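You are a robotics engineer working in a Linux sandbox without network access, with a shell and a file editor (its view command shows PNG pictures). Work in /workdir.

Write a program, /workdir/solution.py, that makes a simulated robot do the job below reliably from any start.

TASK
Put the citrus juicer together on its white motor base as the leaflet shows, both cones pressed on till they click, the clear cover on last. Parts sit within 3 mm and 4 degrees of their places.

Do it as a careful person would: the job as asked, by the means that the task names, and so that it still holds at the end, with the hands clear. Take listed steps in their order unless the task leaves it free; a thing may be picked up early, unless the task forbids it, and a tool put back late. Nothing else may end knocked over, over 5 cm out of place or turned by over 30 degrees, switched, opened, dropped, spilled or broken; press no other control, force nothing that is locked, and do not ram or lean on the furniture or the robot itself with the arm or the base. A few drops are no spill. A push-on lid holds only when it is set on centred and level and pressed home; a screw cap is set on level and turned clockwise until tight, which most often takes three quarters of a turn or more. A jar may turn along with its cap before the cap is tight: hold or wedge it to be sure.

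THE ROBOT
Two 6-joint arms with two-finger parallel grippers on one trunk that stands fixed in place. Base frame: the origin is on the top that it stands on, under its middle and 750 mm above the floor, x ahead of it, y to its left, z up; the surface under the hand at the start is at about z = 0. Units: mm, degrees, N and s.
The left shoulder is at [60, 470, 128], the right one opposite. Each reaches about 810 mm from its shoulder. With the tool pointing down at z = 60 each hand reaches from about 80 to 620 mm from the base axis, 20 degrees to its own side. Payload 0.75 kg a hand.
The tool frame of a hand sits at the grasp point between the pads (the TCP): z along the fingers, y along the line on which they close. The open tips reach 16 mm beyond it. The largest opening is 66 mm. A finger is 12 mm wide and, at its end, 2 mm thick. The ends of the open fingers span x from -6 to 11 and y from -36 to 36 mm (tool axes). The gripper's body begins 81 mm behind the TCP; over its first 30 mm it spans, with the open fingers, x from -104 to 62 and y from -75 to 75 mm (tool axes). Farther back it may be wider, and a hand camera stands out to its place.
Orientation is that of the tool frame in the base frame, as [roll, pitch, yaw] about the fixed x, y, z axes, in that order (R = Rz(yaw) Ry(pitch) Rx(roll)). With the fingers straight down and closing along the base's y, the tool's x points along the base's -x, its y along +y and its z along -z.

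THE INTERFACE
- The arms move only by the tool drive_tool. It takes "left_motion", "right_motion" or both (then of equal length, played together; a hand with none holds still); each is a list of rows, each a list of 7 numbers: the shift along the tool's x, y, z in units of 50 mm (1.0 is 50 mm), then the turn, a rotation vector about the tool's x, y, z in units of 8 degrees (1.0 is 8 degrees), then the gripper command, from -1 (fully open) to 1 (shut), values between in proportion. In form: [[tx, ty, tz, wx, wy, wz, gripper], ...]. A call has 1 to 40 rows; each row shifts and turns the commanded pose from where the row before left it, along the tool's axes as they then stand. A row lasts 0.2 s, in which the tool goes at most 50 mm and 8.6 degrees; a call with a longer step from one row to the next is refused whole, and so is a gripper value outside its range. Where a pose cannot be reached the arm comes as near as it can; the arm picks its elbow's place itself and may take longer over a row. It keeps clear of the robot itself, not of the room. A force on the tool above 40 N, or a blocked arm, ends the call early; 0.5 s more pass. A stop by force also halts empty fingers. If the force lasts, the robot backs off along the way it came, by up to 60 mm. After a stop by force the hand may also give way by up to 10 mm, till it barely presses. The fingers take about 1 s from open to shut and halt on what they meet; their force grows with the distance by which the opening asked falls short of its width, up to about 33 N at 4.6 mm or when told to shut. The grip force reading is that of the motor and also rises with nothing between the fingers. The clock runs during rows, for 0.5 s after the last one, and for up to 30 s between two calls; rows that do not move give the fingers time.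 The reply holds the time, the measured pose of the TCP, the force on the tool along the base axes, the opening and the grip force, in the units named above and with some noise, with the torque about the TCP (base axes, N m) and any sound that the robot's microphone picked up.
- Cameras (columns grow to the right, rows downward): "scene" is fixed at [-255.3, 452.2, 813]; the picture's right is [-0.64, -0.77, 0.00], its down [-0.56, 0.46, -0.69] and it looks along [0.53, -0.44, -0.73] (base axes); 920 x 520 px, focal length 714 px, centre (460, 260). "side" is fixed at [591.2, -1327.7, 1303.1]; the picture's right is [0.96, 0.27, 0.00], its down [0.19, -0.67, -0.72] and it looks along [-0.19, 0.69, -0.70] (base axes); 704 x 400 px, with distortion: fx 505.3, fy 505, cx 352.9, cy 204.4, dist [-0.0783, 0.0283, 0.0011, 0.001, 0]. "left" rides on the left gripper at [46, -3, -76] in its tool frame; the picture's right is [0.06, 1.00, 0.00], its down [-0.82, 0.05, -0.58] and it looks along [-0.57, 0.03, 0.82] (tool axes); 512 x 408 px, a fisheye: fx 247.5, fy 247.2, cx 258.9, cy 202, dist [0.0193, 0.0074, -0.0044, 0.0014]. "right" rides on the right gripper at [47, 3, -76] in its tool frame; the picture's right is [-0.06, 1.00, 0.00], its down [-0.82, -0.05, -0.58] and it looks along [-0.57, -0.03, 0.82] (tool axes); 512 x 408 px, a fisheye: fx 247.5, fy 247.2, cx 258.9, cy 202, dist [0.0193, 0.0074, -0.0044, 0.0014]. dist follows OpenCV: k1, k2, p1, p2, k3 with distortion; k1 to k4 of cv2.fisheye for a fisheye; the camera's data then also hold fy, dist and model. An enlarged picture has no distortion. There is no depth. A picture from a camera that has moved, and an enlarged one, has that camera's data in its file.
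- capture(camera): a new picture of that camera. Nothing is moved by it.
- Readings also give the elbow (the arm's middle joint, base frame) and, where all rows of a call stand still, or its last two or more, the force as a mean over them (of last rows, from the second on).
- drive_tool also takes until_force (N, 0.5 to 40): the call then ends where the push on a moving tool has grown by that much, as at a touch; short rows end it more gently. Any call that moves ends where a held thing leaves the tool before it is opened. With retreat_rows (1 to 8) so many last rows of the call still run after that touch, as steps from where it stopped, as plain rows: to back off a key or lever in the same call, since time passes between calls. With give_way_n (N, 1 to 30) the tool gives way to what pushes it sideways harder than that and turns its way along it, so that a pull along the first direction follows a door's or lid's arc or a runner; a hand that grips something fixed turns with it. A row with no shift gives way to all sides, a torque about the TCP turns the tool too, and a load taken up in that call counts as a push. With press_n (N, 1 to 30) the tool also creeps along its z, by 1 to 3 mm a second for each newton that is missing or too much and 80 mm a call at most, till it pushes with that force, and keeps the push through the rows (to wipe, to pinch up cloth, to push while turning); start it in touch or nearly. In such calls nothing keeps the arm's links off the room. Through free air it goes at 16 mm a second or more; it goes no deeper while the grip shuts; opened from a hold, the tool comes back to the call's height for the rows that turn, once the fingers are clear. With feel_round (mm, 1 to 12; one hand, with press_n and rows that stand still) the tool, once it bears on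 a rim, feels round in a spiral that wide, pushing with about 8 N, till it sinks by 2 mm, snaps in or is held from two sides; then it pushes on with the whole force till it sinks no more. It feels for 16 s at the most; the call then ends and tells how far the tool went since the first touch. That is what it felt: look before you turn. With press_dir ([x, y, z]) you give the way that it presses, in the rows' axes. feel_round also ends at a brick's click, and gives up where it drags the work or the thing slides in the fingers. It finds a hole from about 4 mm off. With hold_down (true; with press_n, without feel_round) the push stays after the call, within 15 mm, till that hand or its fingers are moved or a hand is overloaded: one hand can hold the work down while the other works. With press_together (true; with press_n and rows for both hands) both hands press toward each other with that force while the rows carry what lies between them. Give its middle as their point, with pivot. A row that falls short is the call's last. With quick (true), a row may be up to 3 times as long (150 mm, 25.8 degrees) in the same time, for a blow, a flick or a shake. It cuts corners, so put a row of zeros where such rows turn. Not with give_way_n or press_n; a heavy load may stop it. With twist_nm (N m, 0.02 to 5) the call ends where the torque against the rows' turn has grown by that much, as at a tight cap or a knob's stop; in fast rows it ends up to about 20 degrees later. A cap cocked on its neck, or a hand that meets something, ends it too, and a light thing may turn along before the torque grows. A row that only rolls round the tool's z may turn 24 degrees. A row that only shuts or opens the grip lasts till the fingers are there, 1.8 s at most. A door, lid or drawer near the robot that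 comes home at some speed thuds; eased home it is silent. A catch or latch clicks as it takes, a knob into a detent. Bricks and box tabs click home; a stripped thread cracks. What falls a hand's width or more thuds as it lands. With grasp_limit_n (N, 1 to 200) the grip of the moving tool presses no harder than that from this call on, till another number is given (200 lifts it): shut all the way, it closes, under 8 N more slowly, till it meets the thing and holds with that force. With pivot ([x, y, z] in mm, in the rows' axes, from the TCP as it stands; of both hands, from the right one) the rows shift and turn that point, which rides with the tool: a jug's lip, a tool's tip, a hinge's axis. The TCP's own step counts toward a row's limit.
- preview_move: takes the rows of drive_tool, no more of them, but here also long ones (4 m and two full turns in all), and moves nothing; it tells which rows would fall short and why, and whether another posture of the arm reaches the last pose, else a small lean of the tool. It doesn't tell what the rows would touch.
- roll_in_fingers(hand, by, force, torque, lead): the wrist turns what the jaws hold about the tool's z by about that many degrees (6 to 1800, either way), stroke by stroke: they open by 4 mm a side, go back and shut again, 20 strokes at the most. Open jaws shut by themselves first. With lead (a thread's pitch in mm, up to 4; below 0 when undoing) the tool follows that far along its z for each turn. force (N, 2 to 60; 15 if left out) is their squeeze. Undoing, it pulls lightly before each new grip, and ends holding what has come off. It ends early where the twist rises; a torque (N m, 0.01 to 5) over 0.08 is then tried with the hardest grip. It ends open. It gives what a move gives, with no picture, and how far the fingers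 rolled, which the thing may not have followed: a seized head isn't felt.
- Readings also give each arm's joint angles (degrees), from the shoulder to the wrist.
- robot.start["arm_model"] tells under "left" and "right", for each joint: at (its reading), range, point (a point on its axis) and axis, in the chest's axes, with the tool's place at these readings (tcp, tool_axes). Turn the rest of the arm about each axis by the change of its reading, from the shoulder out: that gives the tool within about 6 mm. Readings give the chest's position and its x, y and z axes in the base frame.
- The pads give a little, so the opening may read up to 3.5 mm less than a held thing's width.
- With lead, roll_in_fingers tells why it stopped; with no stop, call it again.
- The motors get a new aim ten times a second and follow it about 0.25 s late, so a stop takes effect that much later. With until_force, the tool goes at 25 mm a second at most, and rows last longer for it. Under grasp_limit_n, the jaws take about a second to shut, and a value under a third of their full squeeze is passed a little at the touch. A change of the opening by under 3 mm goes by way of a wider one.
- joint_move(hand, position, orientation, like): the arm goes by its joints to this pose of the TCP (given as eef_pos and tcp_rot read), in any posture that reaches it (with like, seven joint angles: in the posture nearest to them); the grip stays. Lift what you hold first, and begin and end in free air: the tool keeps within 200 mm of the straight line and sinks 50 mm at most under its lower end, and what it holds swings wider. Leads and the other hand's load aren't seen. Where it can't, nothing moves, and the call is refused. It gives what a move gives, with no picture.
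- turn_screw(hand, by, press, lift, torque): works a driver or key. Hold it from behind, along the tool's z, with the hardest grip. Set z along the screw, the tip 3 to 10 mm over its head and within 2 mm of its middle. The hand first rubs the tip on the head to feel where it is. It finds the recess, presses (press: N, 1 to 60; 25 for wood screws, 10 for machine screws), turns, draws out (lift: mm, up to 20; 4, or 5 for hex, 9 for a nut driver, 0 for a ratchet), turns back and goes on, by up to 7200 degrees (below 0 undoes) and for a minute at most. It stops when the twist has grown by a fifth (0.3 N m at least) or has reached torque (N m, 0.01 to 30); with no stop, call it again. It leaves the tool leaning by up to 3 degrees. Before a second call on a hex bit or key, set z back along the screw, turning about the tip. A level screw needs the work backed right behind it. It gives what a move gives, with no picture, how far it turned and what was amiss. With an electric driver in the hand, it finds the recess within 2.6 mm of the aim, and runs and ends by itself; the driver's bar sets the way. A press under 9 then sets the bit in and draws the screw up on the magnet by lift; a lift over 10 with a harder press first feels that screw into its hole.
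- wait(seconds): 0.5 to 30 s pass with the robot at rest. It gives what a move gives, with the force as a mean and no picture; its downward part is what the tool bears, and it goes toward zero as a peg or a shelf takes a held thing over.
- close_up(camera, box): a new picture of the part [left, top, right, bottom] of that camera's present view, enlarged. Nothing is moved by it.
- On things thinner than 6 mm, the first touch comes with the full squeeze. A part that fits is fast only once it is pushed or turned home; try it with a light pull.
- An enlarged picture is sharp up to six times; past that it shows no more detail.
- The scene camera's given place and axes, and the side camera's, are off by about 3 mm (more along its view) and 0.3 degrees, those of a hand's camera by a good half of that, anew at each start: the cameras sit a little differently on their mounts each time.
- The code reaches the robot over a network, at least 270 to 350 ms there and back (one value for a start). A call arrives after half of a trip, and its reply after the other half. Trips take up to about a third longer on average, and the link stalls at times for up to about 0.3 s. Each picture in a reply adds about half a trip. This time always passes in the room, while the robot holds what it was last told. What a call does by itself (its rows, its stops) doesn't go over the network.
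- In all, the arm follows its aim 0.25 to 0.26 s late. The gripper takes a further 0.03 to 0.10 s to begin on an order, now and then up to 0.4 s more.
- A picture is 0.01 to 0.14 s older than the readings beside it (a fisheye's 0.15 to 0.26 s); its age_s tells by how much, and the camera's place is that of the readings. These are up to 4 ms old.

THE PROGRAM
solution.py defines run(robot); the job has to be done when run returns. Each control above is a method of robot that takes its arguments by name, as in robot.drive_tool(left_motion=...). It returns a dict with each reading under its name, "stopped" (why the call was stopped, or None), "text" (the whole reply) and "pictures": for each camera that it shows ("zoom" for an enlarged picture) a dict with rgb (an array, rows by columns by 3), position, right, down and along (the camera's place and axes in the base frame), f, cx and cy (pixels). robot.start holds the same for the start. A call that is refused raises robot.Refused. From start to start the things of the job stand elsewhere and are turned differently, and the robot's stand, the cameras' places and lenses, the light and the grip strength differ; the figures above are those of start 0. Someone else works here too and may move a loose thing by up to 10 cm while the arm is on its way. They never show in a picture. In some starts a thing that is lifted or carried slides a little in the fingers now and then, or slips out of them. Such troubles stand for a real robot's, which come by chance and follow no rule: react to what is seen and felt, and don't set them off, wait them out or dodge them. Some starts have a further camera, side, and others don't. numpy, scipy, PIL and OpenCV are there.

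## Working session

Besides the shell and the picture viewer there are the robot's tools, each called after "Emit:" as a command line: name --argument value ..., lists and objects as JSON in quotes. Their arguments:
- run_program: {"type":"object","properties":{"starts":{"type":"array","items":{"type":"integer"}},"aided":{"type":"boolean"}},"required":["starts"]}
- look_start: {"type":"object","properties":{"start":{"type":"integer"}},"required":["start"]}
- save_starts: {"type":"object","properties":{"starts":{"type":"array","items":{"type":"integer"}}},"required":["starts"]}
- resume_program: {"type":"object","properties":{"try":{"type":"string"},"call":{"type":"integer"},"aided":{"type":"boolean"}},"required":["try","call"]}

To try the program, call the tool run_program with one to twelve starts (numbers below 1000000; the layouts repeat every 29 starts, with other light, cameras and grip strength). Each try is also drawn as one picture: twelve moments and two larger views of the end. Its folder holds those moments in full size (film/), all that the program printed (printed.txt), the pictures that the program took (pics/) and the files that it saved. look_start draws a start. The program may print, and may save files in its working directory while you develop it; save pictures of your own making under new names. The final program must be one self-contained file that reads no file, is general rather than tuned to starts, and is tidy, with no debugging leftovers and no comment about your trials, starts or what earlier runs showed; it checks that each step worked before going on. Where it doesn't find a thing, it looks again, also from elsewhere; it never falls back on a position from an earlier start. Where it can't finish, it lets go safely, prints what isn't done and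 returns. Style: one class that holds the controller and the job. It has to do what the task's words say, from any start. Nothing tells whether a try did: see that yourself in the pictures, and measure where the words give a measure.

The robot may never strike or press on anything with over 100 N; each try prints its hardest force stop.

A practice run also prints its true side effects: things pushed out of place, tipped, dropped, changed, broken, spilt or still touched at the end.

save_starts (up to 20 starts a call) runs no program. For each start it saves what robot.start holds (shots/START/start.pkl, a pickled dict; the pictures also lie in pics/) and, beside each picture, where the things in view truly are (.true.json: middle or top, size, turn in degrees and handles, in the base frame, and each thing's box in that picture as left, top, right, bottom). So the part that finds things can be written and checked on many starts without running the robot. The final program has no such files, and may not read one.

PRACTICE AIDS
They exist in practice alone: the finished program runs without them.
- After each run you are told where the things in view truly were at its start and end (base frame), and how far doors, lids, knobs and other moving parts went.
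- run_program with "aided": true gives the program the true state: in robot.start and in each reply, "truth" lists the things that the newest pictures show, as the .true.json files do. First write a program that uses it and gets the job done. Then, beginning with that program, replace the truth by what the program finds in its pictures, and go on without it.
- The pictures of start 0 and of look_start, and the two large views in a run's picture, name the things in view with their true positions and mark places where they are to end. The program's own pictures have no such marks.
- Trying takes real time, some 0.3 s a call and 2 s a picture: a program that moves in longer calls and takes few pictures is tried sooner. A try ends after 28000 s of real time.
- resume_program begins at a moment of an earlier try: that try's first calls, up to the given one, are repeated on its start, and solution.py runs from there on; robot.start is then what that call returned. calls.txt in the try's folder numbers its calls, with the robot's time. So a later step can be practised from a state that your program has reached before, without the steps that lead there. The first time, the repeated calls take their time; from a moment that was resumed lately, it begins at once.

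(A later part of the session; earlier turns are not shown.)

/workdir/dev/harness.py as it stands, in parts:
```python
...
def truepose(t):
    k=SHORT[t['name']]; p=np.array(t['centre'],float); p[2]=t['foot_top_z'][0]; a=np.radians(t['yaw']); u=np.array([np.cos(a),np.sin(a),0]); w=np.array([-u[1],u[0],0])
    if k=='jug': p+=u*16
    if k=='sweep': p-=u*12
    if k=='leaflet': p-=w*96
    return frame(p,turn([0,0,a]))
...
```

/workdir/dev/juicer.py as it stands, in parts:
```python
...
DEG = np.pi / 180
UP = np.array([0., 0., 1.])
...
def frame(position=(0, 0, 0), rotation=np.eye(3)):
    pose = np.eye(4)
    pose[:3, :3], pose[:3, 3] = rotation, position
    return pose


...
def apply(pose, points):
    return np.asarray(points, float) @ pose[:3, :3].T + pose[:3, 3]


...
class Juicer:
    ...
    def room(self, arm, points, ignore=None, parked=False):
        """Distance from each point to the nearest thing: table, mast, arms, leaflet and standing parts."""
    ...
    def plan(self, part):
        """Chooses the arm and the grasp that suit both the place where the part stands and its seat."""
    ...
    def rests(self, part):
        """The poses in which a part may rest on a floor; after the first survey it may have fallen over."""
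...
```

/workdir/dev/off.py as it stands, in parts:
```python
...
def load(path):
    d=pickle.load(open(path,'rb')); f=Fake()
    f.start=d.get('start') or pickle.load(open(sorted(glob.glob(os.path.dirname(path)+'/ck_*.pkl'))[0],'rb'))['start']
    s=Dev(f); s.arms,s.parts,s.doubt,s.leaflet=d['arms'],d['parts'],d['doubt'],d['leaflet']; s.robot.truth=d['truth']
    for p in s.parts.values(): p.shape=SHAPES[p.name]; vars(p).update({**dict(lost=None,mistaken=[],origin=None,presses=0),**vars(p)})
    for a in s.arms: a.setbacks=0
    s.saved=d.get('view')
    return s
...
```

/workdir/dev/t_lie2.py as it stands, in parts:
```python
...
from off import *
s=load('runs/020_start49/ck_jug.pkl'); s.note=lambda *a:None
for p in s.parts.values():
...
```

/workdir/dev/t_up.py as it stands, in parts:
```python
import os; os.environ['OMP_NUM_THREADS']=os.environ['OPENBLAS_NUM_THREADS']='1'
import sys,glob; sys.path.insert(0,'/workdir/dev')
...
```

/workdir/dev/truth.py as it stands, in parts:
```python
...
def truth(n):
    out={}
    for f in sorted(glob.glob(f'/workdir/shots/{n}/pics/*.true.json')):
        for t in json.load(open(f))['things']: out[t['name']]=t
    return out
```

Emit:
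run_program --starts '[107,108,109,110,111,112,113,114,115,116,117,118]'

```text
start 107: the program ran to its end; ended at 712 s after 405 calls; force stops 0; side effects: none; picture: runs/038_start107/film.png
truly, at the start (base frame, mm): juicer motor base middle [224.0, -54.0, 29.0], turned -90.0 degrees; drive spindle middle [348.0, -42.0, 48.0], turned 79.0 degrees; juicer jug middle [328.0, 134.0, 30.0], turned 169.0 degrees; pulp strainer middle [254.0, -238.0, 11.0], turned 91.0 degrees; pulp sweep middle [329.0, 308.0, 8.0], turned 65.0 degrees; juicer cover middle [374.0, -442.0, 40.0], turned 156.0 degrees; small juicing cone middle [389.0, -166.0, 17.0], turned 169.0 degrees; large juicing cone middle [367.0, 20.0, 24.0], turned 89.0 degrees; leaflet middle [548.0, -62.0, 133.0], turned -86.0 degrees; mill spring middle [218.0, 370.0, 8.0], turned 90.0 degrees; pepper mill knob middle [298.0, 390.0, 9.0], turned 90.0 degrees; pepper mill foot middle [213.0, 443.0, 10.0], turned 90.0 degrees; pepper grinder ring middle [313.0, 465.0, 7.0], turned 90.0 degrees; pepper mill body middle [233.0, 530.0, 44.0], turned 90.0 degrees
truly, at the end (base frame, mm): juicer motor base middle [224.0, -54.0, 29.0], turned -90.0 degrees; drive spindle middle [225.0, -55.0, 86.0], turned 75.0 degrees; juicer jug middle [239.0, -62.0, 82.0], turned 153.0 degrees; pulp strainer middle [224.0, -55.0, 111.0], turned 113.0 degrees; pulp sweep middle [233.0, -46.0, 112.0], turned 44.0 degrees; juicer cover middle [224.0, -55.0, 156.0], turned -152.0 degrees; small juicing cone middle [225.0, -55.0, 139.0], turned -172.0 degrees; large juicing cone middle [225.0, -55.0, 149.0], turned 99.0 degrees; pepper mill body middle [233.0, 530.0, 44.0], turned 90.0 degrees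; pepper grinder ring middle [313.0, 465.0, 7.0], turned 90.0 degrees; pepper mill knob middle [298.0, 390.0, 9.0], turned 90.0 degrees; pepper mill foot middle [213.0, 443.0, 10.0], turned 90.0 degrees; pepper mill head middle [333.0, 553.0, 17.0], turned -90.0 degrees; mill spring middle [218.0, 370.0, 8.0], turned 90.0 degrees; pepper grinder shaft middle [348.0, 645.0, 69.0], turned -90.0 degrees; salt grinder shaft middle [348.0, 705.0, 69.0], turned -90.0 degrees

start 108: the program ran to its end; ended at 835 s after 447 calls; force stops 0; side effects: none; picture: runs/038_start108/film.png
truly, at the start (base frame, mm): juicer motor base middle [237.0, -53.0, 29.0], turned -91.0 degrees; drive spindle middle [297.0, -163.0, 48.0], turned 73.0 degrees; juicer jug middle [211.0, 157.0, 30.0], turned 166.0 degrees; pulp strainer middle [181.0, -246.0, 11.0], turned 96.0 degrees; pulp sweep middle [373.0, 330.0, 8.0], turned 92.0 degrees; juicer cover middle [378.0, -407.0, 40.0], turned 179.0 degrees; small juicing cone middle [367.0, -142.0, 17.0], turned 111.0 degrees; large juicing cone middle [355.0, 19.0, 24.0], turned 79.0 degrees; leaflet middle [547.0, -45.0, 133.0], turned -80.0 degrees; mill spring middle [218.0, 370.0, 8.0], turned 90.0 degrees; pepper mill knob middle [298.0, 390.0, 9.0], turned 90.0 degrees; pepper mill foot middle [213.0, 443.0, 10.0], turned 90.0 degrees; pepper grinder ring middle [313.0, 465.0, 7.0], turned 90.0 degrees; pepper mill body middle [233.0, 530.0, 44.0], turned 90.0 degrees; pepper mill head middle [333.0, 553.0, 17.0], turned -90.0 degrees
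truly, at the end (base frame, mm): juicer motor base middle [237.0, -53.0, 29.0], turned -91.0 degrees; drive spindle middle [236.0, -52.0, 86.0], turned 80.0 degrees; juicer jug middle [252.0, -55.0, 82.0], turned 172.0 degrees; pulp strainer middle [237.0, -54.0, 111.0], turned 75.0 degrees; pulp sweep middle [245.0, -45.0, 112.0], turned 43.0 degrees; juicer cover middle [237.0, -54.0, 156.0], turned -131.0 degrees; small juicing cone middle [236.0, -52.0, 139.0], turned -161.0 degrees; large juicing cone middle [236.0, -52.0, 149.0], turned 100.0 degrees; pepper mill body middle [233.0, 530.0, 44.0], turned 90.0 degrees; pepper grinder ring middle [313.0, 465.0, 7.0], turned 90.0 degrees; pepper mill knob middle [298.0, 390.0, 9.0], turned 90.0 degrees; pepper mill head middle [333.0, 553.0, 17.0], turned -90.0 degrees; pepper mill foot middle [213.0, 443.0, 10.0], turned 90.0 degrees; mill spring middle [218.0, 370.0, 8.0], turned 90.0 degrees; pepper grinder shaft middle [348.0, 645.0, 69.0], turned -90.0 degrees; salt grinder shaft middle [348.0, 705.0, 69.0], turned -90.0 degrees
Setback with the jug: the jug is not between the fingers.

start 109: the program ran to its end; ended at 767 s after 427 calls; force stops 0; side effects: none; picture: runs/038_start109/film.png
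truly, at the start (base frame, mm): juicer motor base middle [189.0, -104.0, 29.0], turned 3.0 degrees; drive spindle middle [327.0, -128.0, 48.0], turned 118.0 degrees; juicer jug middle [166.0, 129.0, 30.0], turned 163.0 degrees; pulp strainer middle [124.0, -275.0, 11.0], turned 84.0 degrees; pulp sweep middle [399.0, 266.0, 8.0], turned -62.0 degrees; juicer cover middle [267.0, -456.0, 40.0], turned 27.0 degrees; small juicing cone middle [359.0, -278.0, 17.0], turned -148.0 degrees; large juicing cone middle [388.0, 31.0, 24.0], turned 71.0 degrees; leaflet middle [550.0, -73.0, 133.0], turned -90.0 degrees; pepper mill knob middle [298.0, 390.0, 9.0], turned 90.0 degrees; mill spring middle [218.0, 370.0, 8.0], turned 90.0 degrees; pepper mill foot middle [213.0, 443.0, 10.0], turned 90.0 degrees; pepper grinder ring middle [313.0, 465.0, 7.0], turned 90.0 degrees
truly, at the end (base frame, mm): juicer motor base middle [189.0, -104.0, 29.0], turned 3.0 degrees; drive spindle middle [189.0, -103.0, 86.0], turned 147.0 degrees; juicer jug middle [202.0, -112.0, 82.0], turned 148.0 degrees; pulp strainer middle [189.0, -104.0, 111.0], turned 115.0 degrees; pulp sweep middle [193.0, -115.0, 112.0], turned -74.0 degrees; juicer cover middle [189.0, -104.0, 156.0], turned 32.0 degrees; small juicing cone middle [189.0, -103.0, 139.0], turned -104.0 degrees; large juicing cone middle [189.0, -103.0, 149.0], turned 88.0 degrees; pepper mill body middle [233.0, 530.0, 44.0], turned 90.0 degrees; pepper grinder ring middle [313.0, 465.0, 7.0], turned 90.0 degrees; pepper mill knob middle [298.0, 390.0, 9.0], turned 90.0 degrees; pepper mill head middle [333.0, 553.0, 17.0], turned -90.0 degrees; pepper mill foot middle [213.0, 443.0, 10.0], turned 90.0 degrees; mill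 spring middle [218.0, 370.0, 8.0], turned 90.0 degrees; pepper grinder shaft middle [348.0, 645.0, 69.0], turned -90.0 degrees; salt grinder shaft middle [348.0, 705.0, 69.0], turned -90.0 degrees
Setback with the strainer: the strainer is no longer where it stood.

start 110: the program ran to its end; ended at 790 s after 426 calls; force stops 0; side effects: none; picture: runs/038_start110/film.png
truly, at the start (base frame, mm): juicer motor base middle [167.0, -41.0, 29.0], turned 83.0 degrees; drive spindle middle [307.0, -153.0, 48.0], turned 108.0 degrees; juicer jug middle [198.0, 150.0, 30.0], turned 170.0 degrees; pulp strainer middle [173.0, -220.0, 11.0], turned 98.0 degrees; pulp sweep middle [411.0, 273.0, 8.0], turned 4.0 degrees; juicer cover middle [278.0, -401.0, 40.0], turned -123.0 degrees; small juicing cone middle [387.0, -111.0, 17.0], turned -41.0 degrees; large juicing cone middle [360.0, 44.0, 24.0], turned 86.0 degrees; leaflet middle [540.0, -9.0, 133.0], turned -90.0 degrees; pepper mill knob middle [298.0, 390.0, 9.0], turned 90.0 degrees; mill spring middle [218.0, 370.0, 8.0], turned 90.0 degrees; pepper grinder ring middle [313.0, 465.0, 7.0], turned 90.0 degrees; pepper mill foot middle [213.0, 443.0, 10.0], turned 90.0 degrees; pepper mill body middle [233.0, 530.0, 44.0], turned 90.0 degrees; pepper mill head middle [333.0, 553.0, 17.0], turned -90.0 degrees
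truly, at the end (base frame, mm): juicer motor base middle [167.0, -41.0, 29.0], turned 83.0 degrees; drive spindle middle [166.0, -41.0, 86.0], turned 123.0 degrees; juicer jug middle [182.0, -45.0, 82.0], turned 165.0 degrees; pulp strainer middle [166.0, -40.0, 111.0], turned 96.0 degrees; pulp sweep middle [169.0, -52.0, 112.0], turned -76.0 degrees; juicer cover middle [167.0, -41.0, 156.0], turned -70.0 degrees; large juicing cone middle [166.0, -41.0, 149.0], turned 67.0 degrees; pepper mill body middle [233.0, 530.0, 44.0], turned 90.0 degrees; pepper grinder ring middle [313.0, 465.0, 7.0], turned 90.0 degrees; pepper mill knob middle [298.0, 390.0, 9.0], turned 90.0 degrees; pepper mill head middle [333.0, 553.0, 17.0], turned -90.0 degrees; pepper mill foot middle [213.0, 443.0, 10.0], turned 90.0 degrees; mill spring middle [218.0, 370.0, 8.0], turned 90.0 degrees; pepper grinder shaft middle [348.0, 645.0, 69.0], turned -90.0 degrees; salt grinder shaft middle [348.0, 705.0, 69.0], turned -90.0 degrees; leaflet middle [516.0, 675.0, 133.0], turned -90.0 degrees
Setback with the spindle: the spindle is not between the fingers.

start 111: the program ran to its end; ended at 740 s after 411 calls; force stops 0; side effects: none; picture: runs/038_start111/film.png
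truly, at the start (base frame, mm): juicer motor base middle [273.0, -4.0, 29.0], turned -91.0 degrees; drive spindle middle [386.0, -18.0, 48.0], turned 118.0 degrees; juicer jug middle [284.0, 183.0, 30.0], turned 169.0 degrees; pulp strainer middle [241.0, -193.0, 11.0], turned 74.0 degrees; pulp sweep middle [490.0, 338.0, 8.0], turned 54.0 degrees; juicer cover middle [244.0, -381.0, 40.0], turned 149.0 degrees; small juicing cone middle [380.0, -281.0, 17.0], turned 144.0 degrees; large juicing cone middle [400.0, 88.0, 24.0], turned 90.0 degrees; leaflet middle [583.0, 27.0, 133.0], turned -98.0 degrees; mill spring middle [268.0, 420.0, 8.0], turned 90.0 degrees; pepper mill knob middle [348.0, 440.0, 9.0], turned 90.0 degrees; pepper mill foot middle [263.0, 493.0, 10.0], turned 90.0 degrees; pepper grinder ring middle [363.0, 515.0, 7.0], turned 90.0 degrees; pepper mill body middle [283.0, 580.0, 44.0], turned 90.0 degrees; pepper mill head middle [383.0, 603.0, 17.0], turned -90.0 degrees
truly, at the end (base frame, mm): juicer motor base middle [273.0, -4.0, 29.0], turned -91.0 degrees; drive spindle middle [272.0, -3.0, 86.0], turned 118.0 degrees; juicer jug middle [288.0, -8.0, 82.0], turned 164.0 degrees; pulp strainer middle [273.0, -4.0, 111.0], turned 81.0 degrees; pulp sweep middle [278.0, 7.0, 112.0], turned 59.0 degrees; juicer cover middle [273.0, -5.0, 156.0], turned -45.0 degrees; small juicing cone middle [272.0, -3.0, 139.0], turned 171.0 degrees; large juicing cone middle [272.0, -3.0, 149.0], turned 112.0 degrees; mill spring middle [268.0, 420.0, 8.0], turned 90.0 degrees; pepper mill knob middle [348.0, 440.0, 9.0], turned 90.0 degrees; pepper mill body middle [283.0, 580.0, 44.0], turned 90.0 degrees; pepper mill foot middle [263.0,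 493.0, 10.0], turned 90.0 degrees; pepper grinder ring middle [363.0, 515.0, 7.0], turned 90.0 degrees; pepper mill head middle [383.0, 603.0, 17.0], turned -90.0 degrees; spinach cannelloni middle [212.0, -672.0, 22.0], turned -91.0 degrees; pepper grinder shaft middle [398.0, 695.0, 69.0], turned -90.0 degrees

start 112: the program ran to its end; ended at 760 s after 422 calls; force stops 0; side effects: none; picture: runs/038_start112/film.png
truly, at the start (base frame, mm): juicer motor base middle [252.0, -12.0, 29.0], turned -96.0 degrees; drive spindle middle [382.0, -77.0, 48.0], turned 69.0 degrees; juicer jug middle [278.0, 163.0, 30.0], turned -166.0 degrees; pulp strainer middle [251.0, -219.0, 11.0], turned -103.0 degrees; pulp sweep middle [296.0, 333.0, 8.0], turned -94.0 degrees; juicer cover middle [230.0, -419.0, 40.0], turned 159.0 degrees; small juicing cone middle [376.0, -280.0, 17.0], turned -71.0 degrees; large juicing cone middle [411.0, 88.0, 24.0], turned 103.0 degrees; mill spring middle [268.0, 420.0, 8.0], turned 90.0 degrees; spinach cannelloni middle [212.0, -672.0, 22.0], turned -91.0 degrees; pepper mill knob middle [348.0, 440.0, 9.0], turned 90.0 degrees; spinach cannelloni middle [212.0, -734.0, 22.0], turned -88.0 degrees; pepper mill foot middle [263.0, 493.0, 10.0], turned 90.0 degrees; leaflet middle [589.0, -83.0, 133.0], turned -98.0 degrees; pepper grinder ring middle [363.0, 515.0, 7.0], turned 90.0 degrees; pasta board middle [143.0, -734.0, 5.0], turned -90.0 degrees
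truly, at the end (base frame, mm): juicer motor base middle [252.0, -12.0, 29.0], turned -96.0 degrees; drive spindle middle [252.0, -12.0, 86.0], turned 90.0 degrees; juicer jug middle [268.0, -15.0, 82.0], turned 171.0 degrees; pulp strainer middle [252.0, -13.0, 111.0], turned -85.0 degrees; pulp sweep middle [242.0, -4.0, 112.0], turned 136.0 degrees; juicer cover middle [252.0, -13.0, 156.0], turned 83.0 degrees; small juicing cone middle [252.0, -12.0, 139.0], turned -3.0 degrees; large juicing cone middle [252.0, -12.0, 149.0], turned 70.0 degrees; pepper mill knob middle [348.0, 440.0, 9.0], turned 90.0 degrees; mill spring middle [268.0, 420.0, 8.0], turned 90.0 degrees; pepper mill body middle [283.0, 580.0, 44.0], turned 90.0 degrees; pepper mill foot middle [263.0, 493.0, 10.0], turned 90.0 degrees; pepper grinder ring middle [363.0, 515.0, 7.0], turned 90.0 degrees; pepper mill head middle [383.0, 603.0, 17.0], turned -90.0 degrees; spinach cannelloni middle [212.0, -672.0, 22.0], turned -91.0 degrees; pepper grinder shaft middle [398.0, 695.0, 69.0], turned -90.0 degrees
Setback with the small cone: the small cone is no longer where it stood.

start 113: the program ran to its end; ended at 724 s after 385 calls; force stops 0; side effects: none; picture: runs/038_start113/film.png
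truly, at the start (base frame, mm): juicer motor base middle [206.0, -37.0, 29.0], turned -85.0 degrees; drive spindle middle [310.0, -132.0, 48.0], turned 112.0 degrees; juicer jug middle [298.0, 126.0, 30.0], turned 175.0 degrees; pulp strainer middle [174.0, -229.0, 11.0], turned 86.0 degrees; pulp sweep middle [338.0, 268.0, 8.0], turned 96.0 degrees; juicer cover middle [251.0, -418.0, 40.0], turned -170.0 degrees; small juicing cone middle [304.0, -232.0, 17.0], turned 92.0 degrees; large juicing cone middle [332.0, 20.0, 24.0], turned 98.0 degrees; leaflet middle [511.0, -85.0, 133.0], turned -94.0 degrees; mill spring middle [218.0, 370.0, 8.0], turned 90.0 degrees; pepper mill knob middle [298.0, 390.0, 9.0], turned 90.0 degrees; pepper mill foot middle [213.0, 443.0, 10.0], turned 90.0 degrees; pepper grinder ring middle [313.0, 465.0, 7.0], turned 90.0 degrees; pepper mill body middle [233.0, 530.0, 44.0], turned 90.0 degrees; pepper mill head middle [333.0, 553.0, 17.0], turned -90.0 degrees
truly, at the end (base frame, mm): juicer motor base middle [206.0, -37.0, 29.0], turned -85.0 degrees; drive spindle middle [206.0, -38.0, 86.0], turned 130.0 degrees; juicer jug middle [222.0, -43.0, 82.0], turned 163.0 degrees; pulp strainer middle [207.0, -38.0, 111.0], turned 89.0 degrees; pulp sweep middle [215.0, -30.0, 112.0], turned 44.0 degrees; juicer cover middle [207.0, -39.0, 156.0], turned 148.0 degrees; large juicing cone middle [206.0, -38.0, 149.0], turned 134.0 degrees; pepper mill body middle [233.0, 530.0, 44.0], turned 90.0 degrees; pepper grinder ring middle [313.0, 465.0, 7.0], turned 90.0 degrees; pepper mill knob middle [298.0, 390.0, 9.0], turned 90.0 degrees; pepper mill foot middle [213.0, 443.0, 10.0], turned 90.0 degrees; pepper mill head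 middle [333.0, 553.0, 17.0], turned -90.0 degrees; mill spring middle [218.0, 370.0, 8.0], turned 90.0 degrees; pepper grinder shaft middle [348.0, 645.0, 69.0], turned -90.0 degrees; salt grinder shaft middle [348.0, 705.0, 69.0], turned -90.0 degrees; shaft holder middle [348.0, 675.0, 6.0], turned -90.0 degrees

start 114: the program ran to its end; ended at 945 s after 526 calls; force stops 0; side effects: none; picture: runs/038_start114/film.png
truly, at the start (base frame, mm): juicer motor base middle [247.0, 71.0, 29.0], turned -90.0 degrees; drive spindle middle [359.0, 78.0, 48.0], turned 82.0 degrees; juicer jug middle [56.0, 192.0, 30.0], turned 29.0 degrees; pulp strainer middle [134.0, -102.0, 11.0], turned 92.0 degrees; pulp sweep middle [446.0, 385.0, 8.0], turned -2.0 degrees; juicer cover middle [137.0, -302.0, 40.0], turned -6.0 degrees; small juicing cone middle [373.0, -29.0, 17.0], turned 66.0 degrees; large juicing cone middle [277.0, -158.0, 24.0], turned 143.0 degrees; pepper mill knob middle [298.0, 490.0, 9.0], turned 90.0 degrees; pepper grinder ring middle [313.0, 565.0, 7.0], turned 90.0 degrees; pepper mill body middle [233.0, 630.0, 44.0], turned 90.0 degrees; mill spring middle [218.0, 470.0, 8.0], turned 90.0 degrees; pepper mill head middle [333.0, 653.0, 17.0], turned -90.0 degrees; pepper mill foot middle [213.0, 543.0, 10.0], turned 90.0 degrees; spinach cannelloni middle [162.0, -622.0, 22.0], turned -91.0 degrees; pepper grinder shaft middle [348.0, 745.0, 69.0], turned -90.0 degrees
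truly, at the end (base frame, mm): juicer motor base middle [247.0, 71.0, 29.0], turned -90.0 degrees; drive spindle middle [247.0, 71.0, 86.0], turned 69.0 degrees; juicer jug middle [232.0, 63.0, 82.0], turned 30.0 degrees; pulp strainer middle [245.0, 71.0, 111.0], turned 56.0 degrees; pulp sweep middle [252.0, 60.0, 112.0], turned -59.0 degrees; juicer cover middle [247.0, 71.0, 156.0], turned -132.0 degrees; small juicing cone middle [247.0, 71.0, 139.0], turned 52.0 degrees; large juicing cone middle [247.0, 71.0, 149.0], turned 155.0 degrees; pepper mill knob middle [298.0, 490.0, 9.0], turned 90.0 degrees; mill spring middle [218.0, 470.0, 8.0], turned 90.0 degrees; pepper grinder ring middle [313.0, 565.0, 7.0], turned 90.0 degrees; pepper mill foot middle [213.0, 543.0, 10.0], turned 90.0 degrees; pepper mill body middle [233.0, 630.0, 44.0], turned 90.0 degrees; pepper mill head middle [333.0, 653.0, 17.0], turned -90.0 degrees; spinach cannelloni middle [162.0, -622.0, 22.0], turned -91.0 degrees; spinach cannelloni middle [162.0, -684.0, 22.0], turned -88.0 degrees
Setback with the jug: the jug is no longer where it stood.
Setback with the cover: the cover sits off centre.

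start 115: the program ran to its end; ended at 808 s after 438 calls; force stops 0; side effects: none; picture: runs/038_start115/film.png
truly, at the start (base frame, mm): juicer motor base middle [222.0, -77.0, 29.0], turned -79.0 degrees; drive spindle middle [385.0, 0.0, 48.0], turned 83.0 degrees; juicer jug middle [151.0, 147.0, 30.0], turned -145.0 degrees; pulp strainer middle [51.0, -150.0, 11.0], turned -176.0 degrees; pulp sweep middle [464.0, 236.0, 8.0], turned -75.0 degrees; juicer cover middle [310.0, -455.0, 40.0], turned 61.0 degrees; small juicing cone middle [321.0, -316.0, 17.0], turned 166.0 degrees; large juicing cone middle [362.0, -120.0, 24.0], turned -150.0 degrees; leaflet middle [556.0, -126.0, 133.0], turned -96.0 degrees; pepper mill knob middle [298.0, 390.0, 9.0], turned 90.0 degrees; mill spring middle [218.0, 370.0, 8.0], turned 90.0 degrees; pepper grinder ring middle [313.0, 465.0, 7.0], turned 90.0 degrees; pepper mill foot middle [213.0, 443.0, 10.0], turned 90.0 degrees
truly, at the end (base frame, mm): juicer motor base middle [222.0, -77.0, 29.0], turned -79.0 degrees; drive spindle middle [221.0, -77.0, 86.0], turned 100.0 degrees; juicer jug middle [234.0, -67.0, 82.0], turned -139.0 degrees; pulp strainer middle [222.0, -77.0, 111.0], turned 140.0 degrees; pulp sweep middle [224.0, -89.0, 112.0], turned -75.0 degrees; juicer cover middle [222.0, -78.0, 156.0], turned 162.0 degrees; small juicing cone middle [221.0, -77.0, 139.0], turned -153.0 degrees; large juicing cone middle [221.0, -77.0, 149.0], turned -98.0 degrees; pepper mill body middle [233.0, 530.0, 44.0], turned 90.0 degrees; pepper grinder ring middle [313.0, 465.0, 7.0], turned 90.0 degrees; pepper mill knob middle [298.0, 390.0, 9.0], turned 90.0 degrees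; pepper mill head middle [333.0, 553.0, 17.0], turned -90.0 degrees; pepper mill foot middle [213.0, 443.0, 10.0], turned 90.0 degrees; mill spring middle [218.0, 370.0, 8.0], turned 90.0 degrees; pepper grinder shaft middle [348.0, 645.0, 69.0], turned -90.0 degrees; salt grinder shaft middle [348.0, 705.0, 69.0], turned -90.0 degrees
Setback with the cover: the cover is no longer where it stood.

start 116: the program ran to its end; ended at 768 s after 442 calls; force stops 0; side effects: none; picture: runs/038_start116/film.png
truly, at the start (base frame, mm): juicer motor base middle [212.0, -51.0, 29.0], turned -91.0 degrees; drive spindle middle [356.0, -89.0, 48.0], turned 125.0 degrees; juicer jug middle [172.0, 145.0, 30.0], turned 172.0 degrees; pulp strainer middle [152.0, -261.0, 11.0], turned 89.0 degrees; pulp sweep middle [441.0, 241.0, 8.0], turned -65.0 degrees; juicer cover middle [413.0, -415.0, 40.0], turned 104.0 degrees; small juicing cone middle [285.0, -167.0, 17.0], turned -94.0 degrees; large juicing cone middle [342.0, 26.0, 24.0], turned 93.0 degrees; leaflet middle [512.0, -50.0, 133.0], turned -92.0 degrees; pepper mill knob middle [298.0, 390.0, 9.0], turned 90.0 degrees; mill spring middle [218.0, 370.0, 8.0], turned 90.0 degrees; pepper mill foot middle [213.0, 443.0, 10.0], turned 90.0 degrees; pepper grinder ring middle [313.0, 465.0, 7.0], turned 90.0 degrees; pepper mill body middle [233.0, 530.0, 44.0], turned 90.0 degrees; pepper mill head middle [333.0, 553.0, 17.0], turned -90.0 degrees
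truly, at the end (base frame, mm): juicer motor base middle [212.0, -51.0, 29.0], turned -91.0 degrees; drive spindle middle [212.0, -51.0, 86.0], turned 149.0 degrees; juicer jug middle [228.0, -53.0, 82.0], turned 174.0 degrees; pulp strainer middle [212.0, -52.0, 111.0], turned 60.0 degrees; pulp sweep middle [215.0, -64.0, 112.0], turned -75.0 degrees; juicer cover middle [212.0, -53.0, 156.0], turned 150.0 degrees; small juicing cone middle [212.0, -51.0, 139.0], turned 0.0 degrees; large juicing cone middle [212.0, -51.0, 149.0], turned 97.0 degrees; pepper mill body middle [233.0, 530.0, 44.0], turned 90.0 degrees; pepper grinder ring middle [313.0, 465.0, 7.0], turned 90.0 degrees; pepper mill knob middle [298.0, 390.0, 9.0], turned 90.0 degrees; pepper mill head middle [333.0, 553.0, 17.0], turned -90.0 degrees; pepper mill foot middle [213.0, 443.0, 10.0], turned 90.0 degrees; mill spring middle [218.0, 370.0, 8.0], turned 90.0 degrees; pepper grinder shaft middle [348.0, 645.0, 69.0], turned -90.0 degrees; salt grinder shaft middle [348.0, 705.0, 69.0], turned -90.0 degrees

start 117: the program ran to its end; ended at 788 s after 415 calls; force stops 0; side effects: none; picture: runs/038_start117/film.png
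truly, at the start (base frame, mm): juicer motor base middle [203.0, 18.0, 29.0], turned -89.0 degrees; drive spindle middle [340.0, -72.0, 48.0], turned 58.0 degrees; juicer jug middle [223.0, 202.0, 30.0], turned -177.0 degrees; pulp strainer middle [80.0, -179.0, 11.0], turned -18.0 degrees; pulp sweep middle [385.0, 269.0, 8.0], turned -107.0 degrees; juicer cover middle [311.0, -363.0, 40.0], turned -24.0 degrees; small juicing cone middle [320.0, -217.0, 17.0], turned -63.0 degrees; large juicing cone middle [506.0, 241.0, 24.0], turned -161.0 degrees; leaflet middle [538.0, -86.0, 133.0], turned -86.0 degrees; pepper mill knob middle [298.0, 440.0, 9.0], turned 90.0 degrees; mill spring middle [218.0, 420.0, 8.0], turned 90.0 degrees; pepper grinder ring middle [313.0, 515.0, 7.0], turned 90.0 degrees; pepper mill foot middle [213.0, 493.0, 10.0], turned 90.0 degrees; pepper mill body middle [233.0, 580.0, 44.0], turned 90.0 degrees; pepper mill head middle [333.0, 603.0, 17.0], turned -90.0 degrees
truly, at the end (base frame, mm): juicer motor base middle [203.0, 18.0, 29.0], turned -89.0 degrees; drive spindle middle [202.0, 18.0, 86.0], turned 72.0 degrees; juicer jug middle [217.0, 14.0, 82.0], turned 167.0 degrees; pulp strainer middle [203.0, 19.0, 111.0], turned -52.0 degrees; pulp sweep middle [191.0, 21.0, 112.0], turned 167.0 degrees; juicer cover middle [203.0, 17.0, 156.0], turned -27.0 degrees; small juicing cone middle [202.0, 18.0, 139.0], turned -40.0 degrees; large juicing cone middle [202.0, 18.0, 149.0], turned 155.0 degrees; pepper mill knob middle [298.0, 440.0, 9.0], turned 90.0 degrees; pepper mill body middle [233.0, 580.0, 44.0], turned 90.0 degrees; mill spring middle [218.0, 420.0, 8.0], turned 90.0 degrees; pepper grinder ring middle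 [313.0, 515.0, 7.0], turned 90.0 degrees; pepper mill foot middle [213.0, 493.0, 10.0], turned 90.0 degrees; pepper mill head middle [333.0, 603.0, 17.0], turned -90.0 degrees; pepper grinder shaft middle [348.0, 695.0, 69.0], turned -90.0 degrees; spinach cannelloni middle [162.0, -672.0, 22.0], turned -91.0 degrees
Setback with the jug: the jug is no longer where it stood.

start 118: the program ran to its end; ended at 843 s after 470 calls; force stops 0; side effects: none; picture: runs/038_start118/film.png
truly, at the start (base frame, mm): juicer motor base middle [204.0, -54.0, 29.0], turned 173.0 degrees; drive spindle middle [327.0, -154.0, 48.0], turned 83.0 degrees; juicer jug middle [220.0, 125.0, 30.0], turned -175.0 degrees; pulp strainer middle [165.0, -251.0, 11.0], turned 90.0 degrees; pulp sweep middle [269.0, 274.0, 8.0], turned 52.0 degrees; juicer cover middle [346.0, -428.0, 40.0], turned 177.0 degrees; small juicing cone middle [289.0, -230.0, 17.0], turned 42.0 degrees; large juicing cone middle [355.0, 67.0, 24.0], turned 92.0 degrees; leaflet middle [550.0, 37.0, 133.0], turned -105.0 degrees; pepper mill knob middle [298.0, 390.0, 9.0], turned 90.0 degrees; mill spring middle [218.0, 370.0, 8.0], turned 90.0 degrees; pepper mill foot middle [213.0, 443.0, 10.0], turned 90.0 degrees; pepper grinder ring middle [313.0, 465.0, 7.0], turned 90.0 degrees; pepper mill body middle [233.0, 530.0, 44.0], turned 90.0 degrees
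truly, at the end (base frame, mm): juicer motor base middle [204.0, -54.0, 29.0], turned 173.0 degrees; drive spindle middle [204.0, -54.0, 86.0], turned 101.0 degrees; juicer jug middle [219.0, -56.0, 82.0], turned 175.0 degrees; pulp strainer middle [203.0, -54.0, 111.0], turned 64.0 degrees; pulp sweep middle [213.0, -46.0, 112.0], turned 43.0 degrees; juicer cover middle [203.0, -54.0, 156.0], turned -116.0 degrees; small juicing cone middle [204.0, -54.0, 139.0], turned 79.0 degrees; large juicing cone middle [204.0, -54.0, 149.0], turned 62.0 degrees; pepper mill body middle [233.0, 530.0, 44.0], turned 90.0 degrees; pepper grinder ring middle [313.0, 465.0, 7.0], turned 90.0 degrees; pepper mill knob middle [298.0, 390.0, 9.0], turned 90.0 degrees; pepper mill foot middle [213.0, 443.0, 10.0], turned 90.0 degrees; pepper mill head middle [333.0, 553.0, 17.0], turned -90.0 degrees; mill spring middle [218.0, 370.0, 8.0], turned 90.0 degrees; pepper grinder shaft middle [348.0, 645.0, 69.0], turned -90.0 degrees; salt grinder shaft middle [348.0, 705.0, 69.0], turned -90.0 degrees
Setback with the strainer: the right arm was stopped (stopped in row 8 (right hand): the held thing left the tool; the commanded pose is now the measured one).
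```

```bash
cd /workdir && cp solution.py bak/solution_v2.py; cat dev/cones.py; python3 dev/cones.py runs/038_start110 runs/038_start113
```

```text
import sys,glob,numpy as np
from PIL import Image,ImageDraw
ims=[]
for r in sys.argv[1:]:
    fs=sorted(glob.glob(f'/workdir/runs/{r}/pics/*_zoom.png'))
    def yellow(f):
        a=np.asarray(Image.open(f).convert('RGB')).astype(float)+5
        y=(a[...,1]>1.9*a[...,2])&(a[...,1]>.8*a[...,0])&(a[...,0]>1.0*a[...,1])&(a[...,1]>90); w=(abs(a[...,2]/a[...,0]-1)<.2)&(a[...,0]>90)
        return y.mean()>.02 and w.mean()>.25
    f=[f for f in fs if yellow(f)][-1]
    im=Image.open(f).convert('RGB').resize((400,400)); ImageDraw.Draw(im).text((4,4),r+' '+f.split('/')[-1],fill=(255,0,0)); ims.append(im)
m=Image.new('RGB',(400*len(ims),400))
for i,im in enumerate(ims): m.paste(im,(400*i,0))
m.save('/workdir/pics/m.png')Traceback (most recent call last):
  File "/workdir/dev/cones.py", line 10, in <module>
    f=[f for f in fs if yellow(f)][-1]
      ~~~~~~~~~~~~~~~~~~~~~~~~~~~~^^^^
IndexError: list index out of range
```

View /workdir/pics/m.png

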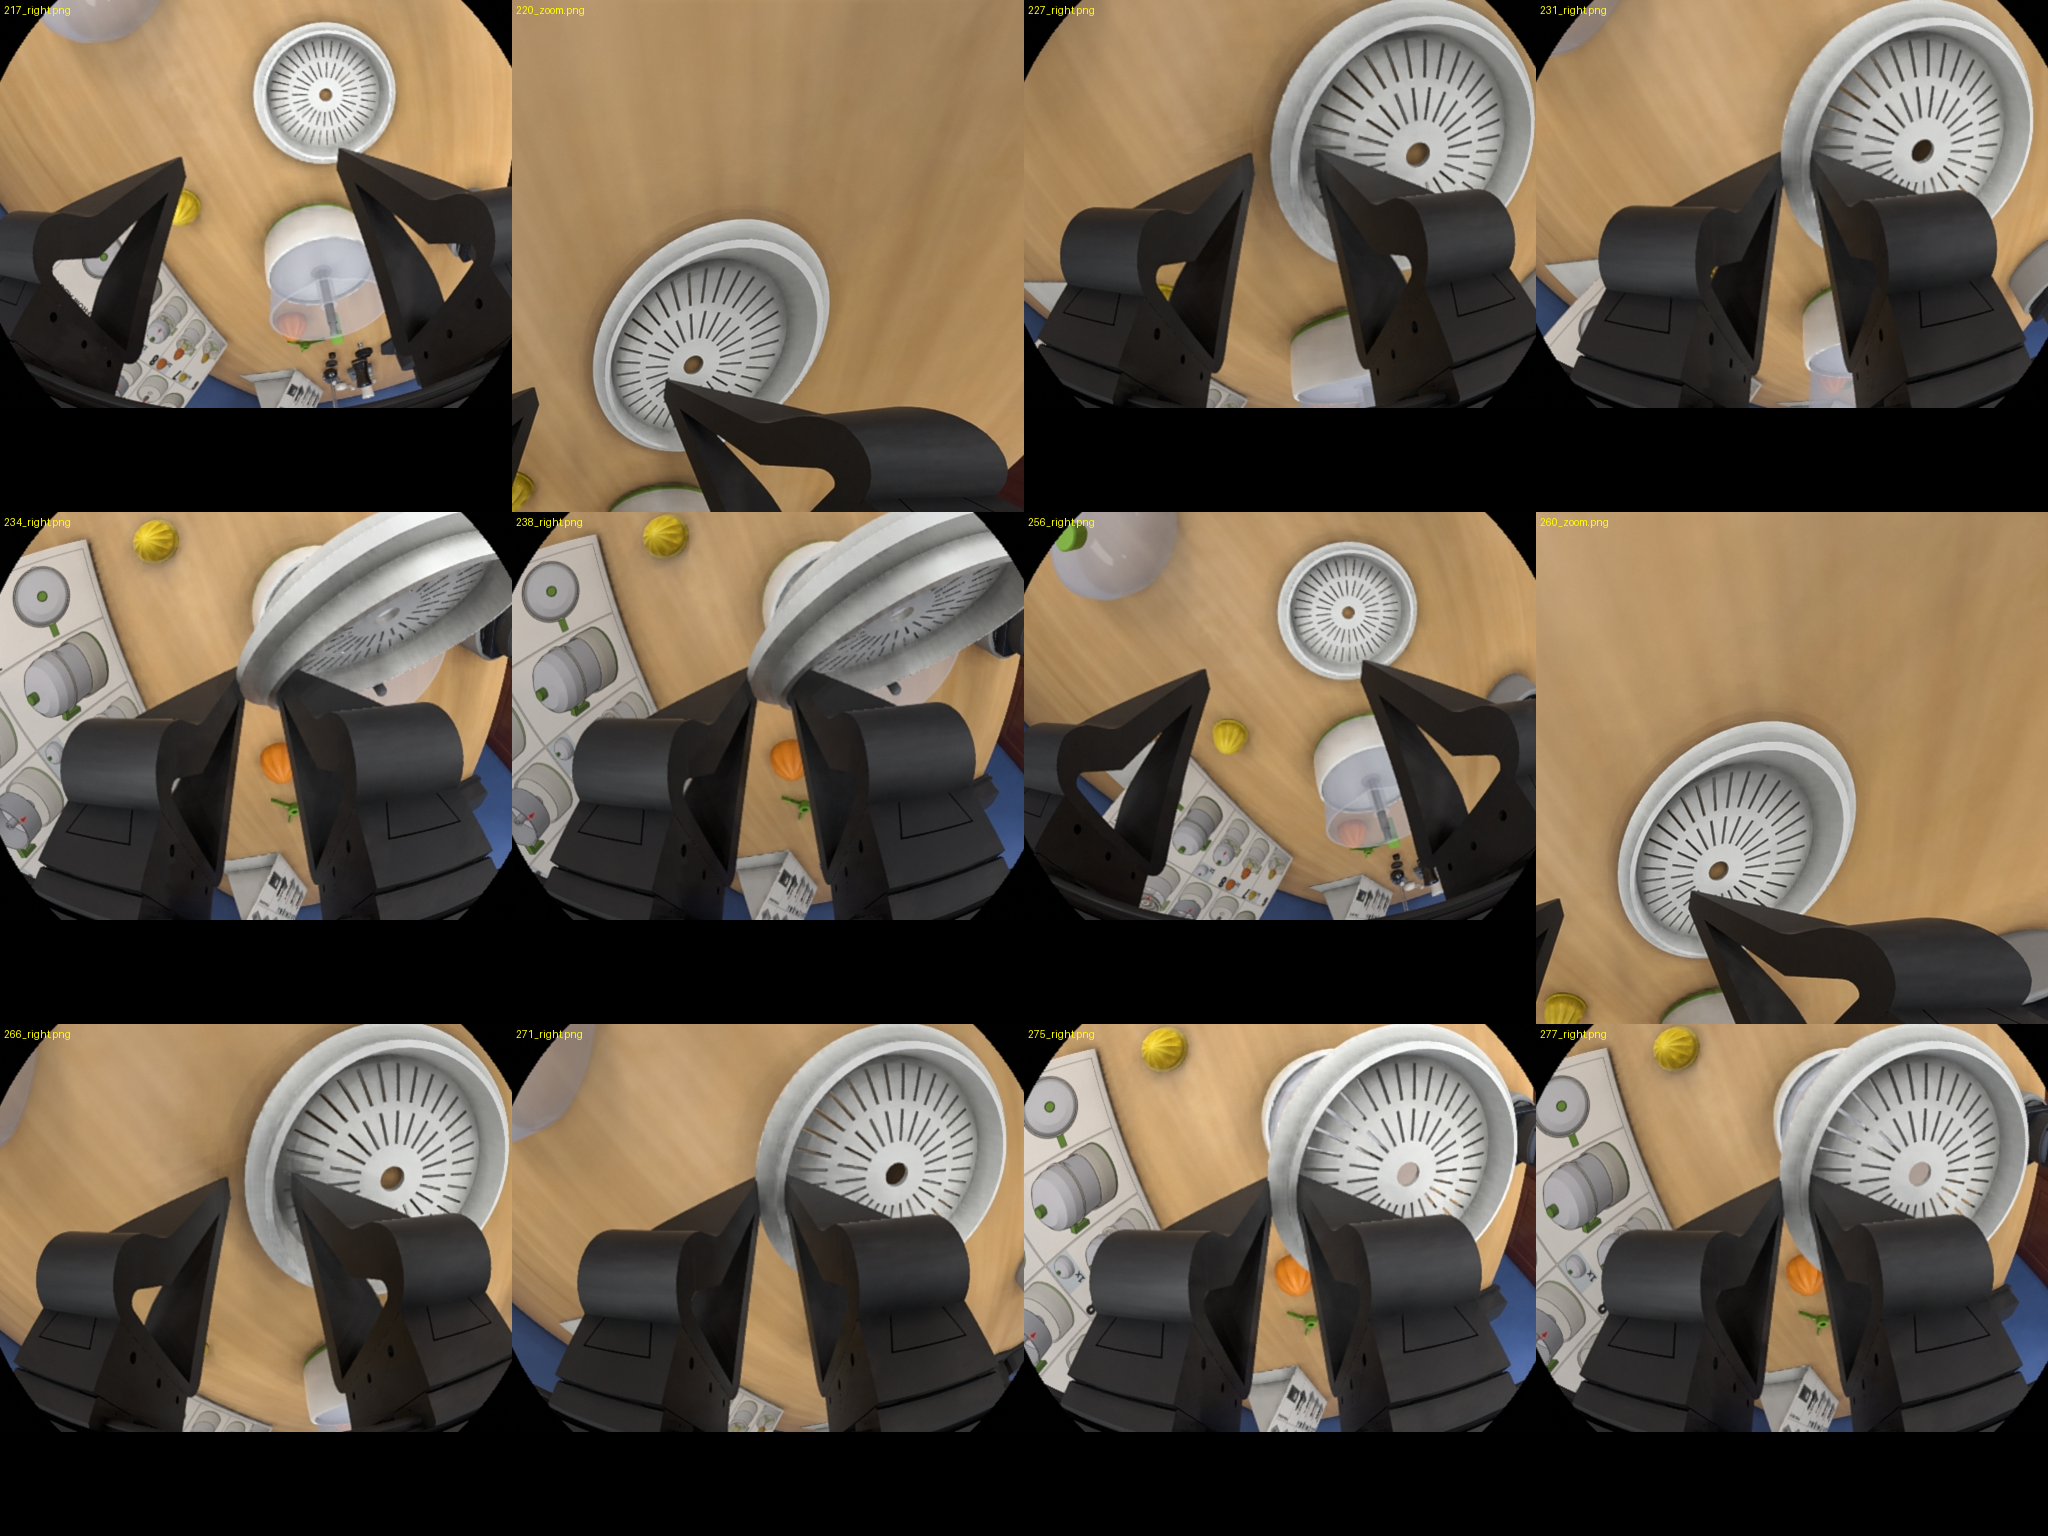

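View /workdir/runs/038_start110/film.png

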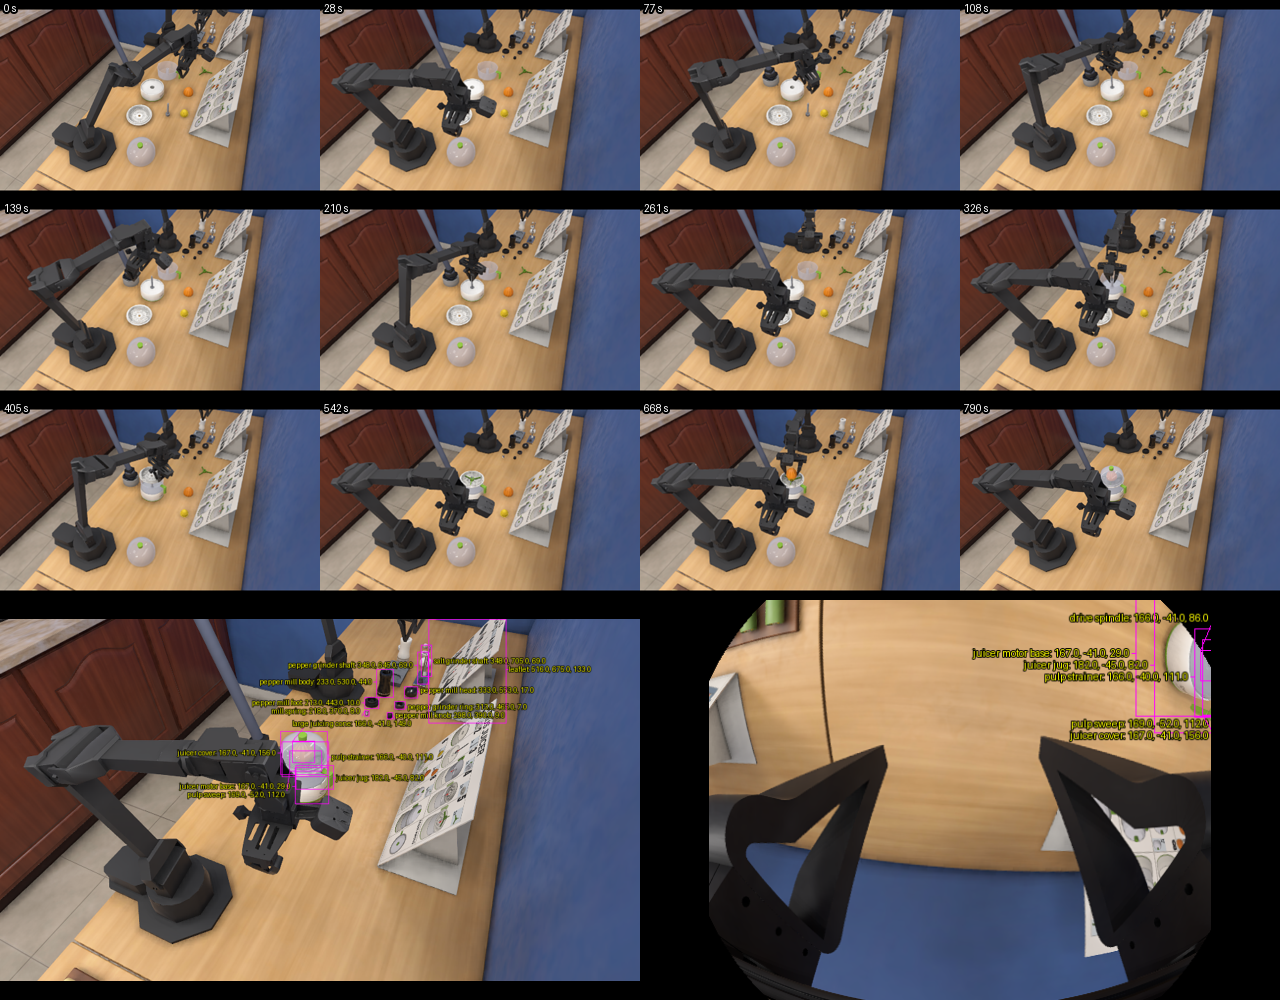

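```bash
cd /workdir && python3 dev/cones.py 038_start110 038_start113 && echo ok
```

```text
ok
```

View /workdir/pics/m.png

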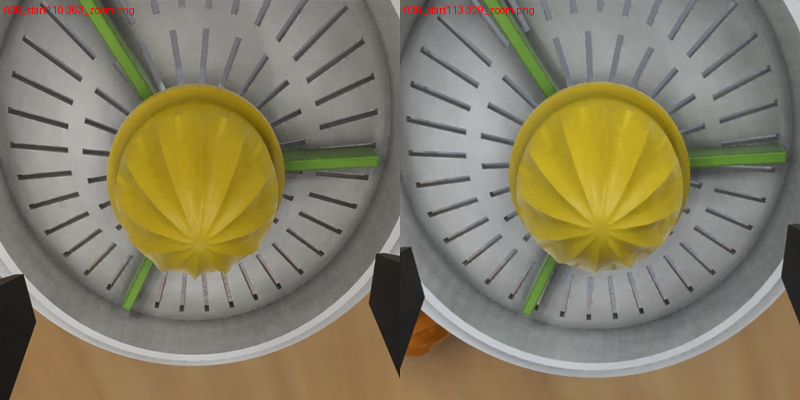

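```bash
cd /workdir && ls runs/038_start110/pics | grep png | head -32 | tr '\n' ' '; cat > dev/t_lie3.py <<'E'
import os; os.environ['OMP_NUM_THREADS']=os.environ['OPENBLAS_NUM_THREADS']='1'
import sys; sys.path.insert(0,'/workdir/dev')
from off import *
from multiprocessing import Pool
name=sys.argv[1]
def one(a):
    run,where,k=a
    s=load(run+'/ck_%s.pkl'%name.replace(' ','_')) if name!='spindle' else load(run+'/ck_jug.pkl'); s.note=lambda *a:None
    for p in s.parts.values(): p.mistaken=[]; p.lost=None
    part=s.parts[name]; part.seated=False; s.surveys=2; rests=s.rests(part)[1:]
    rng=np.random.default_rng(k); base=s.parts['base'].pose[:3,3]; start=truepose(load(run+'/ck_spindle.pkl').robot.truth[name])[:3,3]
    part.pose=None
    for _ in range(200):
        r=rests[rng.integers(len(rests))]; mid=apply(r,UP*part.shape.height/2)*(1,1,0)
        if where=='base': at=base+np.r_[rng.normal(size=2)*6,52]
        else: at=start+(base-start)*rng.uniform(0,1)+np.r_[rng.normal(size=2)*35,0]
        pose=frame(at-mid)@r; pts=apply(pose,np.linspace(0,1,8)[:,None]*UP*part.shape.height)
        if where=='base' or s.room(s.arms[0],pts*(1,1,0)+UP*40,parked=True).min()>part.shape.radius*.7 and s.room(s.arms[0],pts*(1,1,0)+UP*(part.shape.radius+3),parked=True).min()>part.shape.radius*.7: break
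    part.pose=pose
    try: p=s.plan(part); out='%s %.0f %.1f'%(p.arm.name,p.lean/DEG,p.cost)
    except RuntimeError: out='FAIL'
    return '%s %s %s %4.0f %s'%(run[-8:],where,at[:2].round(),np.degrees(np.arctan2(r[1,2],r[0,2])),out)
runs=sorted(glob.glob('/workdir/runs/037*'))
with Pool(2) as P:
    for r in P.imap(one,[(r,w,i*10+j) for w in sys.argv[2:] for i,r in enumerate(runs) for j in range(2)]): print(r,flush=True)
E
time python3 dev/t_lie3.py spindle table base
```

```text
000_left.png 000_right.png 000_scene.png 000_side.png 009_zoom.png 011_left.png 015_left.png 018_left.png 024_zoom.png 026_right.png 030_right.png 033_right.png 039_right.png 043_zoom.png 053_right.png 058_zoom.png 066_left.png 070_left.png 073_left.png 080_right.png 083_right.png 087_right.png 092_right.png 095_zoom.png 105_right.png 109_zoom.png 118_zoom.png 128_zoom.png 133_right.png 136_zoom.png 141_left.png 144_left.png start100 table [326. -33.]  -60 right -47 6.9
start100 table [302. -36.]  108 FAIL
start101 table [311. -65.]  -72 right -47 7.4
start101 table [294. -36.]   48 left -47 7.4
start102 table [397. -38.]  -48 right -68 11.6
start102 table [386. -14.]  -12 FAIL
start103 table [365. -60.]   84 left -40 8.4
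start103 table [386. -23.] -168 right -75 13.1
start104 table [345. -39.]  -60 right -61 9.7
start104 table [340. -16.]  -48 right -61 9.2
start105 table [321.  -2.]  -84 FAIL
start105 table [325. -42.] -144 FAIL
start106 table [414. -83.]   60 FAIL
start106 table [323. -63.]   96 left -47 31.5
_start95 table [301. -62.]    0 FAIL
_start95 table [370. -49.]   84 FAIL
_start96 table [348. -37.]  -96 right 61 9.0
_start96 table [315. -21.]  -72 right -61 31.8
_start97 table [402. -65.] -120 right -68 11.0
_start97 table [362. -16.]   84 FAIL
_start98 table [357.  38.]  -84 FAIL
_start98 table [391.  54.]  108 left -61 9.7
_start99 table [324. -60.] -108 right 61 12.8
_start99 table [310.  -6.]   84 FAIL
start100 base [219. -41.]  -60 right 40 5.2
start100 base [225. -43.]  168 right -61 9.1
start101 base [184.  -5.]  -84 right 47 7.2
start101 base [197.   7.]   48 left -47 7.7
start102 base [269. -56.]  -48 right 40 5.2
start102 base [271. -76.]  108 right 61 8.4
start103 base [262. -45.]   36 left 40 4.7
start103 base [259. -35.] -168 left 40 4.3
start104 base [238. -51.] -168 left 47 6.4
start104 base [246. -46.] -132 right 47 8.1
start105 base [238.   5.]  -84 right 47 6.3
start105 base [238.   1.]  132 left 54 7.5
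start106 base [211. -57.]   60 left 40 5.3
start106 base [215. -66.]  144 right -54 8.6
_start95 base [279.  22.] -132 right 54 7.7
_start95 base [289.  16.]  -24 right 40 5.2
_start96 base [211. -45.]  -36 right -33 5.4
_start96 base [218. -46.]   12 right 54 6.9
_start97 base [281.   3.] -132 right 54 7.7
_start97 base [288.  -4.]  -96 right 54 7.4
_start98 base [262.   9.]  -84 right 47 6.0
_start98 base [248.   8.]  108 left -61 9.1
_start99 base [201. -50.] -156 right 68 10.4
_start99 base [195. -57.]  168 right -68 12.3
real	0m57.216s
user	1m49.387s
sys	0m0.900s
```

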